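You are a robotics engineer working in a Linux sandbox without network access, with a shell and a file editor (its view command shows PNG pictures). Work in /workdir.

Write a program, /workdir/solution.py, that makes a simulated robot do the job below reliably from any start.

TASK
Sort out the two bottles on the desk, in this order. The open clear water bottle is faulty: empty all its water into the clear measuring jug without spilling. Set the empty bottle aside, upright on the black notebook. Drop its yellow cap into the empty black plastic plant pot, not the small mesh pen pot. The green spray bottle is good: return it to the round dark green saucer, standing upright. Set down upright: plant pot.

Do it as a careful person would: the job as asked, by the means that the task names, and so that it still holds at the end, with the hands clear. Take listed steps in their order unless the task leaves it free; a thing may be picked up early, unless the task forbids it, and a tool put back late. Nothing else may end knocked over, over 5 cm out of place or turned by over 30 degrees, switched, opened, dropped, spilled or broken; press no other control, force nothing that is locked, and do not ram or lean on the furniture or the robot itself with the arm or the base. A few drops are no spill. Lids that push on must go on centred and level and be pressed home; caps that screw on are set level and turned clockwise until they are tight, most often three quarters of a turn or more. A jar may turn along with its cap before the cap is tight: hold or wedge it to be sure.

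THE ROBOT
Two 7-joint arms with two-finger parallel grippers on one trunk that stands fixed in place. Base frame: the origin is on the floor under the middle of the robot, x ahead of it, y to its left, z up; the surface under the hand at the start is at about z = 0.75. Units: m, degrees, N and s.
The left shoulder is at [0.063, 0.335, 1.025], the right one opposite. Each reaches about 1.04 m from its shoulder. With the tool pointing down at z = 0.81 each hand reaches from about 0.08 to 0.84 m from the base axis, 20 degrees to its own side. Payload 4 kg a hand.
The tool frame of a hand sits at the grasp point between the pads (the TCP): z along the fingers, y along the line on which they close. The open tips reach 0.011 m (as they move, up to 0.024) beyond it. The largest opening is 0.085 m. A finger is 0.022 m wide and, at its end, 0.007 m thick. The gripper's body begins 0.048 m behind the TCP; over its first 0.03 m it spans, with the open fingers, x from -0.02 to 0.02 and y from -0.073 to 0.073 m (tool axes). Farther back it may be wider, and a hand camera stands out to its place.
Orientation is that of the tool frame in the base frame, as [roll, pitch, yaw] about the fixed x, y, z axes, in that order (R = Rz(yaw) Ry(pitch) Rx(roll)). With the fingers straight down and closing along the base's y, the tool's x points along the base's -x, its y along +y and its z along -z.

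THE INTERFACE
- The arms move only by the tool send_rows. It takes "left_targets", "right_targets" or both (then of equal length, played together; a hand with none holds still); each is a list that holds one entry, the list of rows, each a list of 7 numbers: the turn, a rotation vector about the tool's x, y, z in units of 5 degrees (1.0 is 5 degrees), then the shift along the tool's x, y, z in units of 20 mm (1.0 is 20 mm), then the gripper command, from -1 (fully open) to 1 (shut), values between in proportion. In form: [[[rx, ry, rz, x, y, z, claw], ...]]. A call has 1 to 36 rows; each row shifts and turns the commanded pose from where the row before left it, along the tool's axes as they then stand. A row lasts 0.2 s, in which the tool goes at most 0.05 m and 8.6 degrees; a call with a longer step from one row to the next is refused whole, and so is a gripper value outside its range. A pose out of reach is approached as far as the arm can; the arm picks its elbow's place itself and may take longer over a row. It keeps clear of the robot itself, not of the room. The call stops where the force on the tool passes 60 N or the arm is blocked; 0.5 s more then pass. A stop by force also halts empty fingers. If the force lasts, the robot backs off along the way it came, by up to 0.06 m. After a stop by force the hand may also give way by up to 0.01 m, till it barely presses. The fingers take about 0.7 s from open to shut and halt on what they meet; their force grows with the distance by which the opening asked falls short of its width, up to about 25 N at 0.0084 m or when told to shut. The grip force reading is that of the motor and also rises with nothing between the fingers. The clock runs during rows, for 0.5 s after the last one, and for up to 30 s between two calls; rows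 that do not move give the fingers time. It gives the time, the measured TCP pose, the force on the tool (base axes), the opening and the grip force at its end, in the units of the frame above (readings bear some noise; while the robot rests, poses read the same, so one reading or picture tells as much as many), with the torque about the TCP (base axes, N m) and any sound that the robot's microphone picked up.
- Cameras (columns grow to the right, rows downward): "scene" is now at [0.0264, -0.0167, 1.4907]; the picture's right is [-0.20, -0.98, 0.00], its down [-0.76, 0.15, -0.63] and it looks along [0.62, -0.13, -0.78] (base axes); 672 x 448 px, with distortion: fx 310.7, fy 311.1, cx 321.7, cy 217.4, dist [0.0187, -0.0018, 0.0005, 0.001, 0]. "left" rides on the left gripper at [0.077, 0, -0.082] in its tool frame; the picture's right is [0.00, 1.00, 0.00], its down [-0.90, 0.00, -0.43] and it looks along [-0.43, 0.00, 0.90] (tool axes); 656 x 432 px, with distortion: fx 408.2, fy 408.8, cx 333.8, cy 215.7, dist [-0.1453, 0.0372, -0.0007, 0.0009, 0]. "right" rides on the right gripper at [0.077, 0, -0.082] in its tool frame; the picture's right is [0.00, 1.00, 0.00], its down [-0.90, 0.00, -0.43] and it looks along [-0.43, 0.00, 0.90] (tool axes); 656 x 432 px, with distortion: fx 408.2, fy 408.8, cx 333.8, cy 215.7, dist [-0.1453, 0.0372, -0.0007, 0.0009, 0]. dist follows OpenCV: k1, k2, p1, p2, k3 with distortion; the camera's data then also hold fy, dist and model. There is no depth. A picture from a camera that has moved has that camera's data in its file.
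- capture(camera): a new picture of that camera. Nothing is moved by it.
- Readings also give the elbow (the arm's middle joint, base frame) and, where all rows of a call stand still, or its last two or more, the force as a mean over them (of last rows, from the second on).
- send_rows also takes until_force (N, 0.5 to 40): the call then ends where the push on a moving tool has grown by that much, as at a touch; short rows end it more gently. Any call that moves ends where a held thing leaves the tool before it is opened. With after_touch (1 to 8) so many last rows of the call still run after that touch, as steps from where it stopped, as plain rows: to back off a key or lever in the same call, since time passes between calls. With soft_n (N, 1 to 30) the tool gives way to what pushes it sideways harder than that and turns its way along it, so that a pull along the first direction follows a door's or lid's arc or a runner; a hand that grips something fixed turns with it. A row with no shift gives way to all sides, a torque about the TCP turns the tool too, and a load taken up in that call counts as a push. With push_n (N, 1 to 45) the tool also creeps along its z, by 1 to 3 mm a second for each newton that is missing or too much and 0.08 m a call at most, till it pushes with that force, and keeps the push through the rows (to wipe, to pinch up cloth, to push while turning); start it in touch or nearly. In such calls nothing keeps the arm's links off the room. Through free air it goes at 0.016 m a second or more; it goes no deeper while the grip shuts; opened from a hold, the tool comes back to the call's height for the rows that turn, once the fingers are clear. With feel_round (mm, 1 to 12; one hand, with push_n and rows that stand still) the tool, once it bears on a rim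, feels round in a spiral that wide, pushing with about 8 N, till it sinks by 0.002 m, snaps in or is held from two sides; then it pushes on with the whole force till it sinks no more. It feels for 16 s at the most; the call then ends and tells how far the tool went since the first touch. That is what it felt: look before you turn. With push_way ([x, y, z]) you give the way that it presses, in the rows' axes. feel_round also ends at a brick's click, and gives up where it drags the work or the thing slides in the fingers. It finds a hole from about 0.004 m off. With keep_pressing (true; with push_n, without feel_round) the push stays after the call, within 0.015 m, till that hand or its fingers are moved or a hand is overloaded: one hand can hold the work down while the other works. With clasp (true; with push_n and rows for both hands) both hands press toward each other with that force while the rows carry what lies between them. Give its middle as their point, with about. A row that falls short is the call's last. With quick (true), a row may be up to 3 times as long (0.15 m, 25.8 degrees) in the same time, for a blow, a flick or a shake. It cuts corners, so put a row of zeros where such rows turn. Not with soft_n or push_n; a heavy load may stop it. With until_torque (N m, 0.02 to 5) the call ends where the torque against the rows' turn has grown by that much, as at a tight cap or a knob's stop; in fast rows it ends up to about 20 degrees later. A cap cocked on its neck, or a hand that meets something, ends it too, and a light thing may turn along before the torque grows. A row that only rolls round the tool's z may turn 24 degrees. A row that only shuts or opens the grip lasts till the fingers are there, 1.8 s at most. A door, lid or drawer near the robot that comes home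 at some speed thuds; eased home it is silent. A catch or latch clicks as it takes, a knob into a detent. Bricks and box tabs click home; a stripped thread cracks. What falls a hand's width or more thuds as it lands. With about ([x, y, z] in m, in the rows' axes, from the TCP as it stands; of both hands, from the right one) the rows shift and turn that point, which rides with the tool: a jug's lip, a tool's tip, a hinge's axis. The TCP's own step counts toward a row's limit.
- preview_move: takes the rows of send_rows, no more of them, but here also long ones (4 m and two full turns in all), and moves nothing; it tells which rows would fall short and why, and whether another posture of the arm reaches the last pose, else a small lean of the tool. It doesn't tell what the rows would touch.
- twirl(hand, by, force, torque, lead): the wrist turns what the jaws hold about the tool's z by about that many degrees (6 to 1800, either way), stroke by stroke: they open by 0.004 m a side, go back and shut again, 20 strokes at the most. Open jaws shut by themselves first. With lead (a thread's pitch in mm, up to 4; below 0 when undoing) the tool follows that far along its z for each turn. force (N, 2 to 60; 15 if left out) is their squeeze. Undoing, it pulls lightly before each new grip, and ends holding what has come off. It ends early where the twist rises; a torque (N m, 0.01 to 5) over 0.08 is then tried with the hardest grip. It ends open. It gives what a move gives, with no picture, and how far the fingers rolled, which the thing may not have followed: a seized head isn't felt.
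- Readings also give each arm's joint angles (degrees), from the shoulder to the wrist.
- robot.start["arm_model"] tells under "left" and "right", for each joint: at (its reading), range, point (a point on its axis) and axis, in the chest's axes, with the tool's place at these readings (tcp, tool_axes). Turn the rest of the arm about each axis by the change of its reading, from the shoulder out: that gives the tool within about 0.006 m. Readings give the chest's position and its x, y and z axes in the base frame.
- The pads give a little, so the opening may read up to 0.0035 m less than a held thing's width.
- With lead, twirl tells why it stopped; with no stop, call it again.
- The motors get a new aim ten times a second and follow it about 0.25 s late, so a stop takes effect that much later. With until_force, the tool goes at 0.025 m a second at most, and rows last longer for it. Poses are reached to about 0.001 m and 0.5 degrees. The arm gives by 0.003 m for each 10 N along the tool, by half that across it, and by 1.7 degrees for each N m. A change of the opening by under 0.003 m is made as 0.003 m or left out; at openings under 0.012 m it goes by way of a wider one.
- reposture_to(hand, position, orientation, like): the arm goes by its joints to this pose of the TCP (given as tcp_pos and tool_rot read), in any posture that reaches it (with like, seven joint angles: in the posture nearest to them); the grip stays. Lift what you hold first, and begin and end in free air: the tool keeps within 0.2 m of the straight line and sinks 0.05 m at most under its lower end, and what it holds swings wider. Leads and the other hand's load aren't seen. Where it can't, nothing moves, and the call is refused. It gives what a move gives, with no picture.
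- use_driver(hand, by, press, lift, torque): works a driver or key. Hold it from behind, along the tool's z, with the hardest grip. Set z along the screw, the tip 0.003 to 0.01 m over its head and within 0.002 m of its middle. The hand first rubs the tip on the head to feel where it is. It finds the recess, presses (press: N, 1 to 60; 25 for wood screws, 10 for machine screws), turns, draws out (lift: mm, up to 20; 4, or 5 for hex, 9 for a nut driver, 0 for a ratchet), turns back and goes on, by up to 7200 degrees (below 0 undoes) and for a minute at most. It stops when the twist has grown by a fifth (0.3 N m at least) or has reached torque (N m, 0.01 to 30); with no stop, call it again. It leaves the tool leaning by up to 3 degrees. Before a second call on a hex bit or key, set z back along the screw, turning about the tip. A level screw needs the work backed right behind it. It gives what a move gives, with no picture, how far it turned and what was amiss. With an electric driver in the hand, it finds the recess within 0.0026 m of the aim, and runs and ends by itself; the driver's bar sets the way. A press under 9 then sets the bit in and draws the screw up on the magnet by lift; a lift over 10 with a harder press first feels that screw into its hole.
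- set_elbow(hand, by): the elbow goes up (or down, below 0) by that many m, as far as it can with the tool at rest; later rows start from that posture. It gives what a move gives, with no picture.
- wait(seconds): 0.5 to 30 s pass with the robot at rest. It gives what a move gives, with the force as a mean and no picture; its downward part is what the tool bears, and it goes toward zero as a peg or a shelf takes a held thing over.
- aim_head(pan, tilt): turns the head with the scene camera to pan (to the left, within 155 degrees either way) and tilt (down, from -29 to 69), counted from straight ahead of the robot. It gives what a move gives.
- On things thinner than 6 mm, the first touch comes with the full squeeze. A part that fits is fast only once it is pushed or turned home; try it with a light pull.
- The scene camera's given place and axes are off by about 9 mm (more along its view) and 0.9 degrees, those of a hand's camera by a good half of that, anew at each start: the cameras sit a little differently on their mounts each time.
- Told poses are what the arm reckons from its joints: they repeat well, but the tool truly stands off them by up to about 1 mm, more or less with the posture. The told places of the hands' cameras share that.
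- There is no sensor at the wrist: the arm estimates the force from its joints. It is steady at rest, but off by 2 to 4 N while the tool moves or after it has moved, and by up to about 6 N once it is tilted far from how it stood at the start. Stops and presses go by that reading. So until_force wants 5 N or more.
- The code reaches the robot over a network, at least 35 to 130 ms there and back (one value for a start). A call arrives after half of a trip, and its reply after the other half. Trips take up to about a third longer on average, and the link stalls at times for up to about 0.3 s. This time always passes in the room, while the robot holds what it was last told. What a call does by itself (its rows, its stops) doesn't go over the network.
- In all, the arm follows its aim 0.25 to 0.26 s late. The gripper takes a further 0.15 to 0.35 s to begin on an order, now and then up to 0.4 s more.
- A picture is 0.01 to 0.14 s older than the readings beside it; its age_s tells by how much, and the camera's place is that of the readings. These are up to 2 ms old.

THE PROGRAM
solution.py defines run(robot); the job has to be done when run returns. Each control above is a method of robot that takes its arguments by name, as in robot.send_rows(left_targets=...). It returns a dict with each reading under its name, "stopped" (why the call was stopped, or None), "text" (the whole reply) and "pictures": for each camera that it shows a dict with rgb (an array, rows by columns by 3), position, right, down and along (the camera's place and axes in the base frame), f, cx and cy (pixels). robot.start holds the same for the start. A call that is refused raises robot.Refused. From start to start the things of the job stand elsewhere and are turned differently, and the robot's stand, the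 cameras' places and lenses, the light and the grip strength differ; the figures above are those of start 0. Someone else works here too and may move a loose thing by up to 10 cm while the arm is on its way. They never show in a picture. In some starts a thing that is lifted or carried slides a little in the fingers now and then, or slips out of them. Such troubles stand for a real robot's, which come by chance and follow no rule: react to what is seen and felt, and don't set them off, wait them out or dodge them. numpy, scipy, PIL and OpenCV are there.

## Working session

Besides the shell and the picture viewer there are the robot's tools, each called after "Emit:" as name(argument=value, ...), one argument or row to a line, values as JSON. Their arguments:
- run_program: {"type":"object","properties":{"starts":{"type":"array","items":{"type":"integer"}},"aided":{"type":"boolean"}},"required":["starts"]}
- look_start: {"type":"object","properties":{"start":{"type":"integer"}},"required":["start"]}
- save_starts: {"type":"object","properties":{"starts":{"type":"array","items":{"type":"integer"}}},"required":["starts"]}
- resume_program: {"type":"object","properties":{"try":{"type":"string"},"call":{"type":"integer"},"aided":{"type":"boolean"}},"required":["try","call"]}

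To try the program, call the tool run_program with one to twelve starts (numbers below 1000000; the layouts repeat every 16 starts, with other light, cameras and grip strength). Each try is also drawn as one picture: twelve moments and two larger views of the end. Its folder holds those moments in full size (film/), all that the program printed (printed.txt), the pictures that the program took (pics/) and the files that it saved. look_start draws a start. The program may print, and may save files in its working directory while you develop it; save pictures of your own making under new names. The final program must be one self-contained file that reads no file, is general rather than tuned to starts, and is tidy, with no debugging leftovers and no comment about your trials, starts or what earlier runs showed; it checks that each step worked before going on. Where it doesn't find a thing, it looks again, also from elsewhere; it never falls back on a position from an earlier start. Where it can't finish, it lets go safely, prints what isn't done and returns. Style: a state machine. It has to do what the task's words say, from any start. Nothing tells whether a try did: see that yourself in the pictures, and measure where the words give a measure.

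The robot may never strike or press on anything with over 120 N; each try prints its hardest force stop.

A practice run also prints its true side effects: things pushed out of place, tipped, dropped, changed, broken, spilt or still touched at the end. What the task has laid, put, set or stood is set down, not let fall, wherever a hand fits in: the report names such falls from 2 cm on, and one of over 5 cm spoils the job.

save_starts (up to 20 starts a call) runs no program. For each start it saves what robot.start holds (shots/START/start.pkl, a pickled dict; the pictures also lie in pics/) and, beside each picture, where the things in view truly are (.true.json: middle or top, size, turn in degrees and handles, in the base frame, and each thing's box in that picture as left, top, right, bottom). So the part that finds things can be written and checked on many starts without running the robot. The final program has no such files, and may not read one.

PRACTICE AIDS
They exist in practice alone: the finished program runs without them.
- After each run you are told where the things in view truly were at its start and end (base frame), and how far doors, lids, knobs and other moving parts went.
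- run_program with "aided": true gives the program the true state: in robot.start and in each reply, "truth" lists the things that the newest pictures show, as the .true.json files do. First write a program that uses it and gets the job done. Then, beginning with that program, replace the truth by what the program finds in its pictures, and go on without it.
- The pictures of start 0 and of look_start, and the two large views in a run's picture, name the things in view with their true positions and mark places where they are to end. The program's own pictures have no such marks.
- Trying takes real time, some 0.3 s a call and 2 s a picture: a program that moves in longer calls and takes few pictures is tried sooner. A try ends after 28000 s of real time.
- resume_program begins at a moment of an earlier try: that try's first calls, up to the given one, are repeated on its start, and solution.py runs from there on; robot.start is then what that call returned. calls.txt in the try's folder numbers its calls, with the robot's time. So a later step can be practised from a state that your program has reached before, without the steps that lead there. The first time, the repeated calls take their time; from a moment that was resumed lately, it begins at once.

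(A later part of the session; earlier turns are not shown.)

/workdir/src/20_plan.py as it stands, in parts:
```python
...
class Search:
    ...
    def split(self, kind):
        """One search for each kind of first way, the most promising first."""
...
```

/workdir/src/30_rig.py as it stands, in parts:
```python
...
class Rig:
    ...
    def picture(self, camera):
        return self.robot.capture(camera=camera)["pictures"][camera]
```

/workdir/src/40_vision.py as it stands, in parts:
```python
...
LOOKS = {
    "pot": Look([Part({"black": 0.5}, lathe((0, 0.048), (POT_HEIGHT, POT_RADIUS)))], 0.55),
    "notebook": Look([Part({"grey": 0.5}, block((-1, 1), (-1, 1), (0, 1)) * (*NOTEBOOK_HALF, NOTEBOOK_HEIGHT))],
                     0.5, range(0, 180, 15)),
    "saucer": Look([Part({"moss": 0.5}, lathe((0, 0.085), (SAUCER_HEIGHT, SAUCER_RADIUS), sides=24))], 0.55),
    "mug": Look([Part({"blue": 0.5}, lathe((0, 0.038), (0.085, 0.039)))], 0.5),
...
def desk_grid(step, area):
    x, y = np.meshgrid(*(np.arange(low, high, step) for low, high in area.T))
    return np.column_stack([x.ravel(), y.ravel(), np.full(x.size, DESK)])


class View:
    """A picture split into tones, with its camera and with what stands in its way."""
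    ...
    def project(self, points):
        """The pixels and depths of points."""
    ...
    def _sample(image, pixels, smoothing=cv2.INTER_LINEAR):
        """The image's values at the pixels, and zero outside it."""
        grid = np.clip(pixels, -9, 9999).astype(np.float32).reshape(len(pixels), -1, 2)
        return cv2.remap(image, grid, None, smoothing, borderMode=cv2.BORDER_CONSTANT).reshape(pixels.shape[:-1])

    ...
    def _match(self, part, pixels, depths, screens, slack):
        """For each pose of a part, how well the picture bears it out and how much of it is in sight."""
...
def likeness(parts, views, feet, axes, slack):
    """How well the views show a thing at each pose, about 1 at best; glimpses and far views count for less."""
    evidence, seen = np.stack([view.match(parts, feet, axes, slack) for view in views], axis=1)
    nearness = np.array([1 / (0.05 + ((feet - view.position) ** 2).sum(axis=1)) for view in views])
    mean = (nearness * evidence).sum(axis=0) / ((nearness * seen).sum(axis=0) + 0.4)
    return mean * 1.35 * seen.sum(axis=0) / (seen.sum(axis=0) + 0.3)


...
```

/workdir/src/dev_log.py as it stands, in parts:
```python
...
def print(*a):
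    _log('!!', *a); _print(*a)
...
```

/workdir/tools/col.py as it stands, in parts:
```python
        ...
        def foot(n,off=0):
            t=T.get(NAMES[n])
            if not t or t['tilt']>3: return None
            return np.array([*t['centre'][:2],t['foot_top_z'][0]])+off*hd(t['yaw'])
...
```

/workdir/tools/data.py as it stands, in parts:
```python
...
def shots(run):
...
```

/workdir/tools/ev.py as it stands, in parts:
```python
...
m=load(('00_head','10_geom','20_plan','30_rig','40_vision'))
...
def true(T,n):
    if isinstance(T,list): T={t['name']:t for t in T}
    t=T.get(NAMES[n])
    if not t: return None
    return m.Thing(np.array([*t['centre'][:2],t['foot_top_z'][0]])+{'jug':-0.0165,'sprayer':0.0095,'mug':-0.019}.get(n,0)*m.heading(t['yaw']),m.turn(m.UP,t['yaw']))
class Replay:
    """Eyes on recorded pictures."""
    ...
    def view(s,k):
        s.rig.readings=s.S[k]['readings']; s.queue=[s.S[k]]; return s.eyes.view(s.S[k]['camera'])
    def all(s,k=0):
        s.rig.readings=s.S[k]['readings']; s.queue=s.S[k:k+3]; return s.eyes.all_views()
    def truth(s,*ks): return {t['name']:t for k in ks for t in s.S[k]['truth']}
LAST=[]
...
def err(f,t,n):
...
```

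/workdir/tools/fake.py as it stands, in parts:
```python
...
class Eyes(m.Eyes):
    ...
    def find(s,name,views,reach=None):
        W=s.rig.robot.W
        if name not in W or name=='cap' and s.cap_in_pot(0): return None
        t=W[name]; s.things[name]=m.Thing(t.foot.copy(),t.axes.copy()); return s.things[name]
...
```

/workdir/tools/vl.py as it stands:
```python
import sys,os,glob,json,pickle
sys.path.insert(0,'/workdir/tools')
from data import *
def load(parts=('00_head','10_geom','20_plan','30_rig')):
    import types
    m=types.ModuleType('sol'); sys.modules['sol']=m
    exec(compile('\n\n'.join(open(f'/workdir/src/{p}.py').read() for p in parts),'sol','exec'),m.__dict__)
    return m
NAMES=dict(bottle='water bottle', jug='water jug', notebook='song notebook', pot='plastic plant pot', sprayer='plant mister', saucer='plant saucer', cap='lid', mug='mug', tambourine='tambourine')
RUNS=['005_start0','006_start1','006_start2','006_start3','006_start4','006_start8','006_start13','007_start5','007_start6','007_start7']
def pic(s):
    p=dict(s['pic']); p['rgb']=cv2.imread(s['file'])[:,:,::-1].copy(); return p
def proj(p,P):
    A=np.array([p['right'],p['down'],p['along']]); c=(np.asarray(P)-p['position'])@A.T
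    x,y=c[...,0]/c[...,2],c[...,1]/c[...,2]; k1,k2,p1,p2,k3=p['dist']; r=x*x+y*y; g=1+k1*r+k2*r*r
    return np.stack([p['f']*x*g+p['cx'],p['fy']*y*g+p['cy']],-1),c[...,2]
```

```bash
cd /workdir && cat src/50_ways.py src/30_rig.py; cat tools/ev.py tools/ov.py
```

```text
# ---------------------------------------------------------------- ways to do the steps

POUR_TILTS = (0, 30, 50, 60, 70, 80, 90, 100, 110, 120, 130)
DRY_TILTS = 4                   # so many of them come before any water runs
HIGH_LEVEL = DESK + JUG_HEIGHT + 0.04      # a thing carried at this level passes over the jug
EASY_REACH = {"bottle": np.array([0.62, 0.25, HIGH_LEVEL]), "sprayer": np.array([0.62, -0.3, HIGH_LEVEL])}
HOVER = 0.035                   # a held thing waits this high over its place
SAG = 0.048                     # the spray bottle passes this high over things, in case it sags in the fingers
NO_BALLS = np.zeros((0, 4))

SHAPES = {      # things that get carried, as balls in their own frames
    "bottle": np.array([(0, 0, z, r) for z, r in ((0.02, 0.036), (0.055, 0.034), (0.09, 0.034), (0.125, 0.033),
                                                  (0.16, 0.024), (0.185, 0.016), (0.203, 0.016))]),
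    "cap": np.array([(0, 0, 0.007, 0.016)]),
    "sprayer": np.array([(0, 0, 0.04, 0.042), (0, 0, 0.09, 0.038), (0, 0, 0.14, 0.025),
                         (0.015, 0, 0.2, 0.028), (-0.035, 0, 0.195, 0.032)]),
}
COLUMNS = {     # things that stay, as cylinders along their own x: place, radius, height
    "jug": [(0, JUG_RADIUS + 0.003, JUG_HEIGHT), (-0.056, 0.016, JUG_HEIGHT), (0.083, 0.022, 0.135)],
    "pot": [(0, POT_RADIUS + 0.002, POT_HEIGHT)],
    "mug": [(0, 0.075, 0.095)],
    "tambourine": [(0, 0.105, 0.048)],
}

FALLEN_GRIPS = {    # height on the thing, its half widths there, the fingers' opening, the hand's rolls and leans
    "bottle": [(0.09, (0.031, 0.031), FULL_GAP, (0, -20, 20), (28, 16)),
               (0.199, (0.015, 0.015), 0.056, (0, -20, 20), (30, 50, 10, -10))],
    "sprayer": [(0.062, (0.04, 0.025), FULL_GAP, (0, -12, 12), (28, 18, 9))],
}


def columns_of(name, thing):
    """A thing as upright cylinders: x, y, radius, top."""
    if name in SHAPES:
        return [(x, y, radius, z + radius) for x, y, z, radius in placed(SHAPES[name], thing.foot, thing.axes)]
    return [(*(thing.foot + place * thing.axes[:, 0])[:2], radius, thing.foot[2] + height)
            for place, radius, height in COLUMNS.get(name, ())]


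@dataclass
class Hold:
    """A thing in the fingers: its foot and axes in the tool frame, and the gap that it makes."""
    name: str
    foot: np.ndarray
    axes: np.ndarray
    gap: float
    opening: float              # of the fingers as they come and go
    doubted: bool = False       # a step has failed with this hold

    @classmethod
    def of(cls, name, thing, pose, gap, opening=FULL_GAP):
        position, axes = pose
        return cls(name, axes.T @ (thing.foot - position), axes.T @ thing.axes, gap, opening)

    def thing(self, pose):
        return Thing(pose[0] + pose[1] @ self.foot, pose[1] @ self.axes)

    def balls(self):
        return placed(SHAPES[self.name], self.foot, self.axes)

    def at_level(self, pose, foot_level):
        """The pose, raised or lowered till the thing's foot is at that level."""
        return raised(pose, foot_level - self.thing(pose).foot[2])

    def tool_pose(self, point, jaw_yaw, height=0.0, lean=np.eye(3)):
        """The tool pose that has the thing's axis, at that height above its foot, at the point.

        The thing is upright with the tool's y on the bearing jaw_yaw, and is then turned by lean.
        """
        upright = self.axes.T
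        axes = lean @ turn(UP, jaw_yaw - bearing(upright[:, 1])) @ upright
        return point - axes @ (self.foot + height * self.axes[:, 2]), axes


@dataclass
class Grasp(Way):
    """A way by a lookout and a poised pose to a grip. Labels that differ just in their first item share a hold."""
    hold: Hold = None


def sighting(target, axes, distance):
    """The pose with these axes from which the hand's camera has the target in its middle."""
    return target - axes @ (CAMERA_PLACE + distance * turn((0, 1, 0), -CAMERA_LEAN)[:, 2]), axes


def view_ways(target, yaws, pitches, distances, blockers):
    """Poses from which the hand's camera looks at the target and the desk round it, past the blockers."""
    ways, spots = [], at_height(target, DESK) + lathe((0, 0.07), (target[2] - DESK, 0.06), sides=8)
    for yaw, pitch, distance in product(yaws, pitches, distances):
        eye = target - distance * tool_axes(yaw, pitch)[:, 2]
        rays, offsets = spots - eye, blockers[:, None, :3] - eye
        shares = np.clip((offsets * rays).sum(axis=2) / (rays ** 2).sum(axis=1), 0, 1)
        aside = np.linalg.norm(offsets - shares[..., None] * rays, axis=2) - blockers[:, 3:]
        hidden = ramp(aside.min(axis=0), 0.03, 0).mean()
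        cost = (distance - distances[0]) + 0.002 * abs(pitch - pitches[0]) + 2 * hidden
        ways += [Way([sighting(target, tool_axes(yaw, pitch - CAMERA_LEAN, True), distance)], cost),
                 Way([sighting(target, tool_axes(yaw, pitch + CAMERA_LEAN), distance)], cost + 0.15)]
    return ways


def bottle_grasps(bottle):
    """Round the bottle's label from the side, the camera on top."""
    ways = []
    for yaw, (dip, height, short) in product(range(-115, 41, 5), ((25, 0.085, 0.006), (32, 0.092, 0.009))):
        grip = (bottle.at(height) - short * heading(yaw), tool_axes(yaw, dip, True))
        poses = [sighting(bottle.at(0.11), tool_axes(yaw, 38, True), 0.34), raised(backed(grip, 0.05), 0.085), grip]
        ways.append(Grasp(poses, 0.02 * (dip - 25), (yaw, dip), Hold.of("bottle", Thing(bottle.foot), grip, 0.0615)))
    return ways


def cap_grasps(cap):
    """Round the cap from above, the tips just off the surface."""
    ways = []
    for yaw, dip in product(range(-180, 180, 20), (90, 78, 102, 66, 114)):
        axes = tool_axes(yaw, dip, True)
        grip = (cap.at(0.0025 + 0.011 * abs(axes[2, 0])) - fingertip(2 * CAP_RADIUS) * axes[:, 2], axes)
        ways.append(Grasp([sighting(cap.foot, axes, 0.37), backed(grip, 0.07), grip], 0.008 * abs(dip - 90), (yaw, dip),
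                          Hold.of("cap", cap, grip, 0.0315, 0.06)))
    return ways


def sprayer_grasps(sprayer):
    """By the sides of the spray head, well behind the trigger; a head taken askew turns into the jaws."""
    ways = []
    for askew, end, dip, flipped in product((0, -12, 12, -24, 24, -35, 35), (0, 180), (90, 70, 50), (True, False)):
        seated = Thing(sprayer.foot, turn(UP, askew) @ sprayer.axes)
        axes = tool_axes(bearing(seated.axes[:, 0]) + end, dip, flipped)
        grip = (sprayer.at(0.206) + 0.002 * sprayer.axes[:, 0] - 0.003 * axes[:, 2], axes)
        ways.append(Grasp([sighting(sprayer.at(0.18), axes, 0.28), backed(grip, 0.06), grip],
                          0.015 * abs(askew) + 0.002 * (90 - dip), (askew, end, dip, flipped),
                          Hold.of("sprayer", seated, grip, 0.024)))
    return ways


def fallen_grasps(name, thing):
    """Across a bottle that lies on its side; the hand's lean becomes its dip once the bottle stands."""
    ways = []
    for height, half_widths, opening, rolls, leans in FALLEN_GRIPS[name]:
        for roll, lean, flipped in product(rolls, leans, (True, False)):
            if flipped or lean <= 10:
                axes, looking = (turn(thing.axes[:, 2], roll) @ tool_axes(bearing(thing.axes[:, 2]), 90 + each, flipped)
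                                 for each in (lean, -12 if flipped else 12))
                _, across, deep = np.linalg.norm(axes.T @ thing.axes[:, :2] * half_widths, axis=1)
                grip = (thing.at(height) - max(0.002, deep - 0.028 + 0.00025 * lean) * axes[:, 2], axes)
                ways.append(Grasp([sighting(thing.at(0.11), looking, 0.34), backed(grip, 0.08), grip],
                                  0.2 * (not flipped) + 0.006 * abs(roll) + 0.003 * abs(lean - leans[0]),
                                  (roll, height, lean, flipped), Hold.of(name, thing, grip, 2 * across, opening)))
    return ways


def lifts(hold, grip, foot_level):
    """Ways up from the grip; a fallen bottle is righted in the air, where the hand has room to turn."""
    thing = hold.thing(grip)
    if thing.upright:
        return [Way([hold.at_level(grip, foot_level)], label=0)]
    hinge, tilt = heading(bearing(thing.axes[:, 2]) - 90), angle_between(thing.axes[:, 2], UP)

    def pose(twist, share):
        axes = turn(UP, twist * ramp(share, 0, 0.7)) @ turn(hinge, tilt * ramp(share, 0.4, 1)) @ grip[1]
        return hold.at_level((grip[0] + share * (EASY_REACH[hold.name] - grip[0]), axes), HIGH_LEVEL)

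    return [Way([pose(twist, share) for share in np.linspace(0, 1, 7)], 0.001 * abs(twist), twist)
            for twist in range(-210, 211, 30)]


def pours(hold, jug, space):
    """Ways to tip the bottle over the jug, its lip as low as the hand allows."""
    ways = []
    for jaw_yaw, side in product(range(-210, 1, 15), (0, 180)):
        toward, poses = heading(jaw_yaw + side), []
        for tilt in POUR_TILTS:
            lip = jug.at(JUG_HEIGHT + 0.03) - np.interp(tilt, (0, 50), (0.12, 0.02)) * toward
            pose = hold.tool_pose(lip, jaw_yaw, BOTTLE_HEIGHT, turn(np.cross(UP, toward), tilt))
            poses.append(raised(pose, max(0.0, space.lift_needed(pose, space.wanted))))
        poses[0] = hold.at_level(poses[0], HIGH_LEVEL)
        fall = hold.thing(poses[POUR_TILTS.index(90)]).at(BOTTLE_HEIGHT)[2] - DESK - JUG_HEIGHT
        ways.append(Way(poses, 3 * fall, (jaw_yaw, side)))
    return ways


def set_downs(hold, spot, route=()):
    """Ways to stand the held thing on a spot: along the route, hovering, down, and the hand drawn off and up."""
    ways = []
    for jaw_yaw in range(-180, 180, 15):
        poses = [hold.tool_pose(foot, jaw_yaw) for foot in (*route, spot + HOVER * UP, spot)]
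        off = backed(poses[-1], 0.085)
        ways.append(Way([*poses, off, raised(off, max(0.03, DESK + 0.25 - off[0][2]))], label=jaw_yaw))
    return ways


def cap_drops(pot):
    """Ways to hold the cap over the pot, then just inside its mouth, and then to look in from above."""
    ways = []
    for yaw in range(-180, 180, 20):
        inside = (pot.at(POT_HEIGHT + 0.005), tool_axes(yaw, 90, True))
        ways.append(Way([raised(inside, 0.12), inside, raised(inside, 0.18)], label=yaw))
    return ways


def labelled(ways, label):
    return next(way for way in ways if way.label == label)


def stretch(ways, steps):
    """The ways, cut down to a slice of their poses."""
    return [replace(way, poses=way.poses[steps]) for way in ways]
# ---------------------------------------------------------------- the robot's controls

class Rig:
    """The robot with its latest readings, moved by poses instead of rows."""

    def __init__(self, robot):
        self.robot = robot
        self.readings = robot.start
        chest = np.array(robot.start["chest position"])
        self.arms = {side: ArmModel(robot.start["arm_model"][side], chest) for side in OTHER}
        self.claws = {"left": -1.0, "right": -1.0}

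    def call(self, control, **arguments):
        try:
            self.readings = getattr(self.robot, control)(**arguments)
        except self.robot.Refused as refusal:
            raise Setback(f"{control} was refused: {refusal}") from None
        return self.readings["stopped"]

    def pose(self, side):
        axes = Rotation.from_euler("xyz", self.readings[f"{side}_tool_rot"], degrees=True).as_matrix()
        return np.array(self.readings[f"{side}_tcp_pos"]), axes

    def joints(self, side):
        return np.radians(self.readings[f"{side}_joint angles"])

    def gap(self, side):
        return self.readings[f"{side}_finger_gap"]

    def balls(self, side):
        """The whole arm as it stands, as balls."""
        points = self.arms[side].forward(self.joints(side)[None])[2]
        pedestal = [(*points[0, 1] - drop * UP, 0.055) for drop in (0, 0.1, 0.2)]
        return np.vstack([placed(hand_balls(self.gap(side)), *self.pose(side)),
                          ArmModel.link_balls(points)[0], pedestal])

    def send(self, side, poses, **options):
        """Plays closely spaced poses, one to a row; tells why the arm stopped, if it did."""
        for first in range(0, len(poses), 36):
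            rows, (at, frame) = [], self.pose(side)
            for position, axes in poses[first:first + 36]:
                twist = Rotation.from_matrix(frame.T @ axes).as_rotvec(degrees=True)
                rows.append([*(twist / 5).tolist(), *(frame.T @ (position - at) / 0.02).tolist(), self.claws[side]])
                at, frame = position, axes
            stopped = self.call("send_rows", **{f"{side}_targets": [rows]}, **options)
            if stopped:
                return stopped
            if np.linalg.norm(self.pose(side)[0] - at) > 0.01 or np.abs(self.pose(side)[1] - frame).max() > 0.06:
                raise Setback(f"the {side} hand fell short of its pose")
        return None

    def spaced(self, side, keys, step, turn_step):
        keys = [self.pose(side), *keys]
        return [pose for leg in zip(keys, keys[1:]) for pose in between(*leg, step, turn_step)]

    def move(self, side, keys, step=0.03, turn_step=6.0, **options):
        """Moves straight from key pose to key pose; step and turn_step set the pace."""
        stopped = self.send(side, self.spaced(side, keys, step, turn_step), **options)
        if stopped:
            raise Setback(f"the {side} hand was stopped: {stopped}")

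    def swing(self, side, goal, reach=50):
        """Takes the joints straight to a posture, in legs short enough to stay on that line."""
        start = self.joints(side)
        legs = int(np.ceil(np.abs(goal - start)[:6].max() / np.radians(reach) + 1e-6))
        for leg in range(1, legs + 1):
            q = start + (goal - start) * leg / legs
            position, axes = (part[0] for part in self.arms[side].forward(q[None])[:2])
            try:
                stopped = self.call("reposture_to", hand=side, position=position.tolist(), like=np.degrees(q).tolist(),
                                    orientation=Rotation.from_matrix(axes).as_euler("xyz", degrees=True).tolist())
            except Setback:
                if reach < 15:
                    raise
                return self.swing(side, goal, reach / 2)
            if stopped:
                raise Setback(f"the {side} arm was stopped: {stopped}")

    def grip(self, side, gap):
        """Drives the fingers to that opening and tells the one that they reach."""
        self.claws[side] = float(np.clip(1 - 2 * gap / FULL_GAP, -1, 1))
        self.call("send_rows", **{f"{side}_targets": [[[0, 0, 0, 0, 0, 0, self.claws[side]]]]})
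        return self.gap(side)

    def reach_in(self, side, keys):
        """Goes gently to a grip; a touch right at the end is the fingertips on the desk."""
        if self.send(side, self.spaced(side, keys, 0.005, 6), until_force=12):
            if np.linalg.norm(self.pose(side)[0] - keys[-1][0]) > 0.009:
                raise Setback(f"the {side} hand met something on its way in")
            self.move(side, [raised(self.pose(side), 0.003)])

    def lower_till_touch(self, side, pose):
        """Feels down toward a pose at which a touch is due; an early touch has to come twice."""
        last = np.inf
        while self.send(side, self.spaced(side, [raised(pose, -0.015)], 0.0015, 1), until_force=5):
            above = self.pose(side)[0][2] - pose[0][2]
            if self.gap(side) < 0.004 or above < 0.005 or last - above < 0.003:
                break
            last = above

    def picture(self, camera):
        return self.robot.capture(camera=camera)["pictures"][camera]


import sys,time; sys.path.insert(0,'tools')
from vl import *
m=load(('00_head','10_geom','20_plan','30_rig','40_vision'))
np.set_printoptions(precision=2,suppress=True,linewidth=200)
def startpic(D,c):
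    j=json.load(open(D['dir']+f'/pics/000_{c}.json')); j['rgb']=cv2.imread(D['dir']+f'/pics/000_{c}.png')[:,:,::-1].copy(); return j
class R:
    def __init__(s,D): s.start=dict(D['start'],pictures={c:startpic(D,c) for c in ('scene','left','right')})
def true(T,n):
    if isinstance(T,list): T={t['name']:t for t in T}
    t=T.get(NAMES[n])
    if not t: return None
    return m.Thing(np.array([*t['centre'][:2],t['foot_top_z'][0]])+{'jug':-0.0165,'sprayer':0.0095,'mug':-0.019}.get(n,0)*m.heading(t['yaw']),m.turn(m.UP,t['yaw']))
class Replay:
    """Eyes on recorded pictures."""
    def __init__(s,run):
        s.D=shots(run); s.S=s.D['shots']; s.rig=m.Rig(R(s.D)); s.eyes=m.Eyes(s.rig); s.queue=[]
        s.rig.picture=lambda c:pic(s.queue.pop(0))
    def view(s,k):
        s.rig.readings=s.S[k]['readings']; s.queue=[s.S[k]]; return s.eyes.view(s.S[k]['camera'])
    def all(s,k=0):
        s.rig.readings=s.S[k]['readings']; s.queue=s.S[k:k+3]; return s.eyes.all_views()
    def truth(s,*ks): return {t['name']:t for k in ks for t in s.S[k]['truth']}
LAST=[]
_fit=m.fit
def fit(*a,**k):
    r=_fit(*a,**k); LAST.append(r[1]); return r
m.fit=fit
def err(f,t,n):
    sc='/'.join('%.2f'%x for x in LAST); LAST.clear()
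    if f is None: return 'NONE '+sc
    if t is None: return '? '+sc
    d=1000*(f.foot-t.foot); y=''
    dy=m.bearing(f.axes[:,0])-m.bearing(t.axes[:,0])
    if n=='sprayer': y=' y%+d'%((dy+180)%360-180)
    if n=='notebook': y=' y%+d'%((dy+90)%180-90)
    return '%+d,%+d %s%s%s'%(d[0],d[1],sc,y,'' if f.upright else ' FALLEN')
if __name__=='__main__':
    for r in sys.argv[1:] or RUNS[1:]:
        t0=time.time(); P=Replay(r); V=P.all(); T=P.truth(0,1,2); LAST.clear()
        print(r,'cal %.1fs'%(time.time()-t0),*[(e*[1000,1000,1000,1,1,1]).round(1) for e in P.eyes.mounts.values()])
        print('  ',' | '.join(n[:4]+' '+err(P.eyes.find(n,V),true(T,n),n) for n in m.LOOKS),'%.1fs'%(time.time()-t0))
"""overlay of true things on gauged views: ov.py run:k,k ..."""
import sys; sys.path.insert(0,'tools')
from ev import *
ims=[]
for spec in sys.argv[1:]:
    r,ks=spec.split(':'); P=Replay(r); P.all()
    for k in map(int,ks.split(',')):
        v=P.view(k); i=cv2.resize(cv2.imread(P.S[k]['file']),None,fx=1.25,fy=1.25,interpolation=cv2.INTER_CUBIC)
        for n in m.LOOKS:
            T=true(P.truth(*range(max(k,2)+1)),n)
            if T is None: continue
            for p in m.LOOKS[n].parts:
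                px,d=v.project(T.foot+p.corners@T.axes.T)
                if d.min()>.05: cv2.polylines(i,[cv2.convexHull((((px+.5)*1.25-.5)*16).astype(np.int32))],True,(255,0,255),1,cv2.LINE_AA,4)
        cv2.putText(i,f"{r} {k} {P.S[k]['camera']}",(5,20),0,0.6,(0,255,255),2); ims.append(cv2.resize(i,(820,540)))
while len(ims)%2: ims.append(ims[0]*0)
cv2.imwrite('view/b.jpg',np.vstack([np.hstack(ims[i:i+2]) for i in range(0,len(ims),2)]),[1,90])
```

```bash
cd /workdir && python3 tools/ov.py 012_start11:33,34,39,44 && cat runs/012_start11/printed.txt | head -30; cat tools/brief.py; cat src/dev_log.py src/dev_trouble.py
```

```text
pour: the jug has moved
drop_cap: the pot has moved
take_sprayer: the sprayer is no longer seen
take_sprayer: the sprayer is no longer seen
take_sprayer: the sprayer is no longer seen
stand_sprayer: the right hand was stopped: TEST DROP
"""brief.py RUNGLOB: the notable lines of the logs"""
import sys,glob,re
for d in sorted(glob.glob('/workdir/runs/'+sys.argv[1]+'*')):
    L=open(d+'/log.txt').read().splitlines(); print('=====',d.split('/')[-1],L[-1][:9]); state=''; lo={}
    for l in L:
        if l.startswith('== state'): state=l.split()[2]; continue
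        f=re.match(r'  find (\w+) (\d+) ([\d./-]+) (.*)',l)
        if f:
            e=re.search(r'err \[(.*?)\]',l); err=max(abs(float(x)) for x in e.group(1).split()) if e else 0
            sc=float(f.group(3).split('/')[0]); k=f.group(1)+('' if state=='survey' else '*'); lo[k]=min(lo.get(k,9),sc)
            y=re.search(r'dyaw (-?\d+)',l)
            if 'NONE' in l or 'FALLEN' in l or err>9 or y and abs(int(y.group(1)))>12: print('  ',state,l.strip()[:130])
        elif l.startswith('!!') or 'REFUSED' in l or 'CHANGED' in l or 'left the tool' in l or 'False' in l and 'plan' not in l or 'leant' in l or 'touched' in l or 'heard' in l and state!='drop_cap': print('  ',state,l.strip()[-170:])
        elif 'CHANGE' in l:
            h=re.search(r'tilt (\d+) yaw \S+ inhand \[(.*?)\] tilt (\d+)',l)
            if h and (max(abs(float(x)) for x in h.group(2).split())>6+3*('mister' in l) or abs(int(h.group(1))-int(h.group(3)))>2): print('  ',state,l.strip())
            elif not h and not (state in('survey','drop_cap') and any(w in l for w in('bottle','lid','mister'))): print('  ',state,l.strip())
        elif l.startswith('  plan [') and float(l.split()[-1])<0.6: print('  ',l.strip())
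    print('   low',' '.join('%s %d'%(k[:4]+'*'*k.endswith('*'),100*v) for k,v in lo.items()))
# ---- development hooks
import pickle as _pickle, time as _time
_LOG = open('log.txt', 'w')
_SHOTS = []
_NAMES = dict(bottle='water bottle', jug='water jug', notebook='song notebook', pot='plastic plant pot', sprayer='plant mister', saucer='plant saucer', cap='lid', mug='mug', tambourine='tambourine')
_STATE = ['start']; _JOB = [None]; _SCORES = []
_print = print
def _log(*a): _print(*a, file=_LOG, flush=True)
def print(*a):
    _log('!!', *a); _print(*a)
class _Spy:
    def __init__(self, robot):
        self._r = robot; self.start = robot.start; self.Refused = robot.Refused; self.last = robot.start; self.n = 0; self.truth = {t['name']: t for t in robot.start.get('truth', [])}
    def __getattr__(self, name):
        def call(**a):
            self.n += 1
            try:
                r = getattr(self._r, name)(**a)
            except self._r.Refused as e:
                _log('#', self.n, name, 'REFUSED', e); raise
            for t in (r.get('truth', []) or []) if name == 'capture' else []:
                o = self.truth.get(t['name'])
                if o and 'key' not in t['name'] and 'trigger' not in t['name'] and (np.abs(np.subtract(o['centre'], t['centre'])).max() > 0.0025 or o.get('tilt') != t.get('tilt')):
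                    rel = ''
                    for h, hold in _JOB[0].holds.items():
                        if hold and _NAMES[hold.name] == t['name']:
                            p, R = _JOB[0].rig.pose(h); rel = 'inhand %s tilt %.0f' % ((1000 * (R.T @ (t['centre'] - p) - hold.foot - t['size'][2] / 2 * hold.axes[:, 2] + 0.0095 * (hold.name == 'sprayer') * hold.axes[:, 0])).round(0), angle_between(R @ hold.axes[:, 2], UP))
                    _log('  CHANGE', t['name'], o['centre'], '->', t['centre'], 'tilt', t.get('tilt'), 'yaw', t.get('yaw'), rel)
                self.truth[t['name']] = t
            if name == 'capture':
                c = a['camera']
                _SHOTS.append(dict(n=self.n, camera=c, truth=r.get('truth'), state=_STATE[0], holds={k: v and (v.name, v.foot, v.axes, v.gap) for k, v in _JOB[0].holds.items()},
                                   things={k: (v.foot, v.axes) for k, v in _JOB[0].things.items()},
                                   pic={k: v for k, v in r['pictures'][c].items() if k != 'rgb'},
                                   readings={k: v for k, v in self.last.items() if k not in ('pictures', 'truth', 'text')}))
                _pickle.dump(dict(start={k: v for k, v in self.start.items() if k != 'pictures'}, shots=_SHOTS), open('shots.pkl', 'wb'))
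                _log('#', self.n, 'capture', c, 'shot', len(_SHOTS) - 1)
            elif 't' in r:
                self.last = r
                h = a.get('hand') or ('left' if 'left_targets' in a else 'right')
                known = ('left_', 'right_', 'chest', 'head pan', 'truth', 'pictures', 'text', 'stopped')
                extra = {k: v for k, v in r.items() if k != 't' and not k.startswith(known) and 'allow a turn' not in k}
                _log('#', self.n, name, h, len(a[h + '_targets'][0]) if name == 'send_rows' else '', 't', r['t'], r[h + '_tcp_pos'], np.round(r[h + '_joint angles']).astype(int),
                      'gap', r[h + '_finger_gap'], r[h + '_gripper_force'], 'F', r[h + '_ft_force'], (r['stopped'] or '')[:150], extra or '')
            return r
        return call
_climb = climb
def climb(*a, **k):
    r = _climb(*a, **k); _SCORES.append(r); return r
def _hook(obj, name, after):
    f = getattr(obj, name)
    def g(*a, **k):
        _SCORES.clear(); r = f(*a, **k); after(r, *a); return r
    setattr(obj, name, g)
def run(robot):
    np.set_printoptions(precision=3, suppress=True, linewidth=200)
    spy = _Spy(robot); job = _JOB[0] = Job(spy); t0 = _time.time()
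    for name in [n for n in dir(Job) if n.startswith(('survey', 'take_', 'pour', 'stand_', 'drop_', 'recover', 'give_up', 'shift_'))]:
        def wrap(f, name=name):
            def g(*a, **k):
                _STATE[0] = name; _log('== state', name, round(_time.time() - t0)); return f(*a, **k)
            return g
        setattr(job, name, wrap(getattr(job, name)))
    def found(f, name, views, *a):
        t, e = spy.truth.get(_NAMES[name]), ''
        if f is not None:
            e = '%s yaw %d%s' % (f.foot, bearing(f.axes[:, 0]), '' if f.upright else ' FALLEN %d' % bearing(f.axes[:, 2]))
            if t:
                c = f.at(t['size'][2] / 2) - {'jug': -0.0165, 'sprayer': 0.0095, 'mug': -0.019}.get(name, 0) * (heading(t['yaw']) if f.upright else f.axes[:, 0])
                e += ' err %s' % (1000 * (c - t['centre'])).round(0)
                if name in ('jug', 'sprayer'): e += ' dyaw %d' % ((bearing(f.axes[:, 0]) - t['yaw'] + 180) % 360 - 180)
        _log('  find', name, len(views), '/'.join('%.2f' % s for _, s in _SCORES), e or 'NONE')
    _hook(job.eyes, 'find', found)
    _hook(job.eyes, 'as_held', lambda r, hold, *a: _log('  as_held', hold.name, _SCORES, 'CHANGED' if r is not hold else ''))
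    _hook(job.eyes, 'water_came', lambda r, *a: _log('  water_came', r))
    _hook(job.eyes, 'cap_in_pot', lambda r, *a: _log('  cap_in_pot', r, _SCORES))
    _hook(job, 'plan_take', lambda p, *a: _log('  plan', [w.label for w, _ in p.story[0]], 'ease %.2f' % p.ease[0]))
    _hook(job, 'plan_stand', lambda p, *a: _log('  plan_stand', [w.label for w, _ in p.story[0]], 'ease %.2f' % p.ease[0]))
    job.run()
    _log('real', round(_time.time() - t0), 'mounts', job.eyes.mounts)
# ---- development: make the program's own hand let go, or mislead its belief, to test the recovery
_FIRED = set(); _DROPS = ('stand_sprayer',) + ('stand_bottle',) * ('bottle' in _MODE)
_plain_getattr = _Spy.__getattr__
def _troubled(self, name):
    call = _plain_getattr(self, name)
    if name != 'send_rows' or 'drop' not in _MODE: return call
    def f(**a):
        st = _STATE[0]; key = 'left_targets' if 'left_targets' in a else 'right_targets'; rows = a[key][0]
        rng = np.random.default_rng(int(abs(self.start['left_tcp_pos'][0]) * 1e4))
        if st in _DROPS and st not in _FIRED and len(rows) > 3:
            _FIRED.add(st)
            k = int(rng.integers(1, max(2, min(len(rows) - 3, 14 if st == 'stand_bottle' else 6))))
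            new = [list(r) for r in rows[:k]]
            if st == 'stand_sprayer' and rng.random() < 0.6:
                d = rng.normal(size=2); d *= 1.4 / np.linalg.norm(d)
                new += [[*d.tolist(), 0, 0, 0, 0, 1.0]] * 4
            new += [[*r[:6], -1.0] for r in rows[k:k + 3]] + [[0, 0, 0, 0, 0, 0, -1.0]] * 5
            call(**{key: [new]})
            r = dict(call(**{key: [[[0, 0, 0, 0, 0, 0, 1.0]]]})); r['stopped'] = 'TEST DROP'
            return r
        return call(**a)
    return f
_Spy.__getattr__ = _troubled
_survey = Job.survey
def _misled(self):
    nxt = _survey(self)
    if 'shift' in _MODE:
        rng = np.random.default_rng(int(abs(self.rig.robot.start['left_tcp_pos'][0]) * 1e4) + len(_FIRED) + 17 * len(self.done))
        names = [n for n in {'take_bottle': ('bottle', 'jug', 'notebook'), 'take_cap': ('cap', 'pot'), 'take_sprayer': ('sprayer', 'saucer')}.get(nxt, ()) if n not in _FIRED and n in self.things]
        if names and nxt not in _FIRED:
            n = names[rng.integers(len(names))]; _FIRED.update((n, nxt))
            d = rng.uniform(0.05, 0.1) * heading(rng.uniform(0, 360))
            self.things[n] = Thing(self.things[n].foot + d, self.things[n].axes); _log('!! TEST SHIFT', n, d)
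    return nxt
Job.survey = _misled
if 'resume' in _MODE:
    _job_init = Job.__init__
    def _resumed(self, robot):
        first = _pickle.load(open('/workdir/shots/0/start.pkl', 'rb'))
        start = dict(robot.start); start.setdefault('arm_model', first['arm_model']); start.setdefault('chest position', first['chest position'])
        start['pictures'] = {c: robot._r.capture(camera=c)['pictures'][c] for c in CAMERAS}
        robot.start = start
        _job_init(self, robot); self.done = {'pour', 'bottle', 'cap'}
    Job.__init__ = _resumed
```

View /workdir/view/b.jpg

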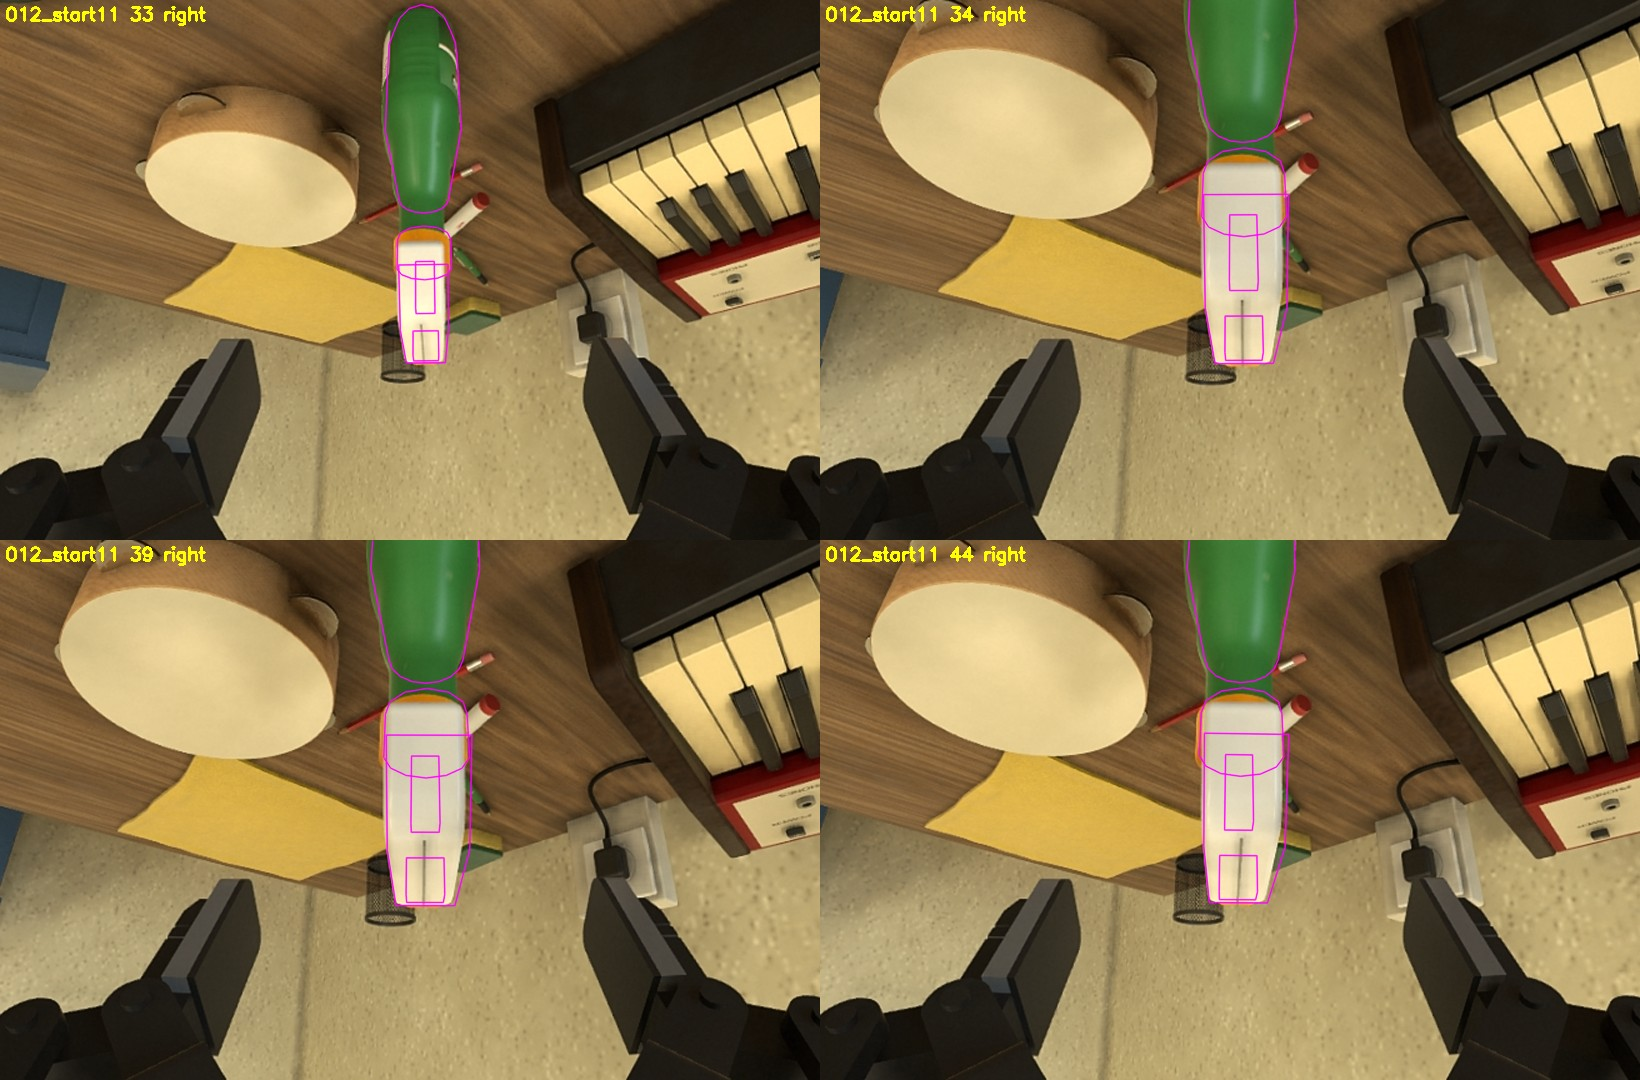

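```bash
cd /workdir && cat > /tmp/p.py <<'E'
import sys; sys.path.insert(0,'tools')
from ev import *
P=Replay('012_start11'); V=P.all()
for n in m.LOOKS: P.eyes.find(n,V)
look=m.LOOKS['sprayer']
for k in (33,34,39,44):
    v=P.view(k); T=true(P.truth(*range(k+1)),'sprayer')
    shapes=[v.project(T.foot[None,None]+(p.corners@T.axes.T)[None]) for p in look.parts]
    print(k,[np.array(v._match(p,*s,[sc for o,sc in zip(look.parts,shapes) if o.screens and o is not p],m.FINE)).ravel() for p,s in zip(look.parts,shapes)], m.likeness(look.parts,[v],T.foot[None],T.axes[None],m.FINE))
    LAST.clear(); P.eyes.things['sprayer']=T
    print(err(P.eyes.find('sprayer',[v],0.16),T,'sprayer'))
    cv2.imwrite(f'/tmp/w{k}.png',(np.hstack([v.tones['white'],v.tones['green'],v.tones['orange']])*255).astype(np.uint8))
cv2.imwrite('view/b.jpg',np.vstack([cv2.imread(f'/tmp/w{k}.png') for k in (33,34)]))
E
python3 /tmp/p.py; grep -n "find sprayer" runs/012_start11/log.txt | head -30
```

```text
33 [array([0.89, 1.  ]), array([0.62, 1.  ]), array([0.28, 0.7 ]), array([0., 0.]), array([0.  , 0.15])] [0.6]
+0,-1 0.78 y+0
34 [array([0.48, 0.53]), array([0.01, 1.  ]), array([0.03, 0.57]), array([0., 0.]), array([0., 0.])] [0.22]
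NONE 0.37/0.28/0.29/0.33
39 [array([0.47, 0.53]), array([0.01, 1.  ]), array([0.04, 0.57]), array([0., 0.]), array([0., 0.])] [0.22]
NONE 0.37/0.29/0.29/0.33
44 [array([0.48, 0.53]), array([0.01, 1.  ]), array([0.02, 0.6 ]), array([0., 0.]), array([0., 0.])] [0.22]
NONE 0.36/0.30/0.28/0.36
15:  find sprayer 3 0.75 [ 0.874 -0.337  0.75 ] yaw 132 err [-3.  1.  1.] dyaw -1
57:  find sprayer 3 0.85 [ 0.874 -0.337  0.75 ] yaw 132 err [-4.  1.  1.] dyaw -1
119:  find sprayer 3 0.86 [ 0.874 -0.337  0.75 ] yaw 132 err [-3.  1.  1.] dyaw -1
155:  find sprayer 3 0.86 [ 0.874 -0.338  0.75 ] yaw 132 err [-3.  1.  1.] dyaw -1
181:  find sprayer 3 0.87 [ 0.874 -0.337  0.75 ] yaw 132 err [-4.  1.  1.] dyaw -1
191:  find sprayer 1 0.78 [ 0.877 -0.339  0.75 ] yaw 133 err [-0. -1.  1.] dyaw 0
194:  find sprayer 1 0.37/0.29/0.28/0.35 NONE
212:  find sprayer 3 0.87 [ 0.874 -0.337  0.75 ] yaw 132 err [-4.  1.  1.] dyaw -1
221:  find sprayer 1 0.78 [ 0.877 -0.34   0.75 ] yaw 134 err [-0. -1.  1.] dyaw 0
224:  find sprayer 1 0.36/0.28/0.28/0.34 NONE
242:  find sprayer 3 0.87 [ 0.873 -0.338  0.75 ] yaw 132 err [-5.  1.  1.] dyaw -1
251:  find sprayer 1 0.77 [ 0.877 -0.339  0.75 ] yaw 135 err [-1. -0.  1.] dyaw 1
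254:  find sprayer 1 0.36/0.28/0.28/0.35 NONE
272:  find sprayer 3 0.87 [ 0.874 -0.338  0.75 ] yaw 132 err [-4.  0.  1.] dyaw -1
281:  find sprayer 1 0.77 [ 0.872 -0.333  0.75 ] yaw 135 err [-5.  5.  1.] dyaw 1
284:  find sprayer 1 0.73 [ 0.871 -0.333  0.75 ] yaw 135 err [-7.  5.  1.] dyaw 1
339:  find sprayer 3 0.81 [ 0.566 -0.397  0.755] yaw 73 err [-1.  1.  1.] dyaw -1
```

View /workdir/view/b.jpg

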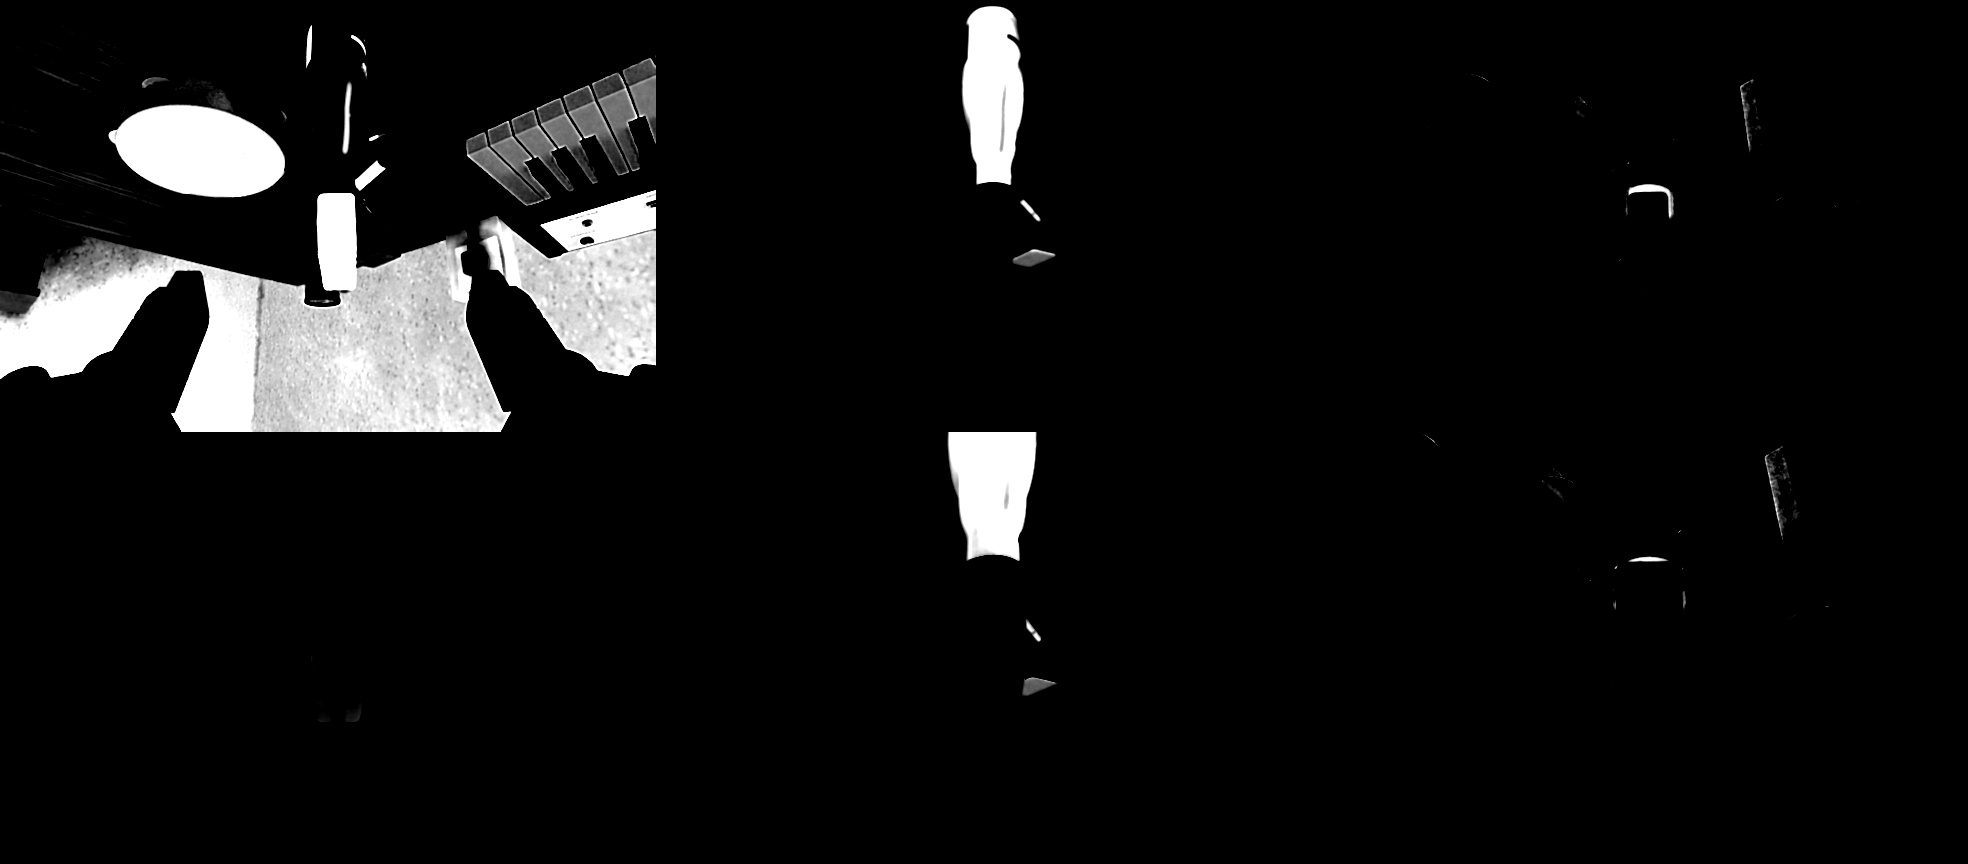

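```bash
cd /workdir && cat tools/vl.py; cat > /tmp/p.py <<'E'
import sys; sys.path.insert(0,'tools')
from ev import *
import glob,pickle
out=[]
def samples(picture):
    v=m.View.__new__(m.View)
    v.position=np.array(picture['position'],float); v.axes=np.array([picture["right"], picture["down"], picture["along"]], float).T
    v.focal = np.array([picture["f"], picture.get("fy", picture["f"])]); v.centre = np.array([picture["cx"], picture["cy"]]); v.lens = picture.get("dist", [0.0] * 5)
    red, green, blue = cv2.split(np.log(cv2.GaussianBlur(picture['rgb'].astype(np.float32), (0, 0), 0.7) + 4))
    red, blue = red - green, blue - green
    warmth = 0.57 * (red - 0.08) - 0.82 * (blue + 0.19); verdure = -0.82 * (red - 0.08) - 0.57 * (blue + 0.19)
    G=m.desk_grid(0.01, m.DESK_AREA + [[0.08, 0.1], [-0.1, 0]])
    pixels = v.project(G)[0]
    return np.hstack([v._sample(c, pixels[:, None]) for c in (warmth, verdure, green)])
for d in sorted(glob.glob('runs/0[01]*')):
    r=d.split('/')[-1]
    if r<'007': continue
    try: D=shots(r)
    except Exception as e: continue
    for k,s in enumerate(D['shots']):
        try: w=samples(pic(s))
        except Exception as e: continue
        w=w[w[:,2]>0.1]
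        out.append((r,k,s['camera'],s['state'],w.astype(np.float32)))
pickle.dump(out,open('/tmp/wood.pkl','wb')); print(len(out))
E
time python3 /tmp/p.py
```

```text
import sys,os,glob,json,pickle
sys.path.insert(0,'/workdir/tools')
from data import *
def load(parts=('00_head','10_geom','20_plan','30_rig')):
    import types
    m=types.ModuleType('sol'); sys.modules['sol']=m
    exec(compile('\n\n'.join(open(f'/workdir/src/{p}.py').read() for p in parts),'sol','exec'),m.__dict__)
    return m
NAMES=dict(bottle='water bottle', jug='water jug', notebook='song notebook', pot='plastic plant pot', sprayer='plant mister', saucer='plant saucer', cap='lid', mug='mug', tambourine='tambourine')
RUNS=['005_start0','006_start1','006_start2','006_start3','006_start4','006_start8','006_start13','007_start5','007_start6','007_start7']
def pic(s):
    p=dict(s['pic']); p['rgb']=cv2.imread(s['file'])[:,:,::-1].copy(); return p
def proj(p,P):
    A=np.array([p['right'],p['down'],p['along']]); c=(np.asarray(P)-p['position'])@A.T
    x,y=c[...,0]/c[...,2],c[...,1]/c[...,2]; k1,k2,p1,p2,k3=p['dist']; r=x*x+y*y; g=1+k1*r+k2*r*r
    return np.stack([p['f']*x*g+p['cx'],p['fy']*y*g+p['cy']],-1),c[...,2]
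2099
real	0m51.553s
user	0m34.983s
sys	0m8.389s
```

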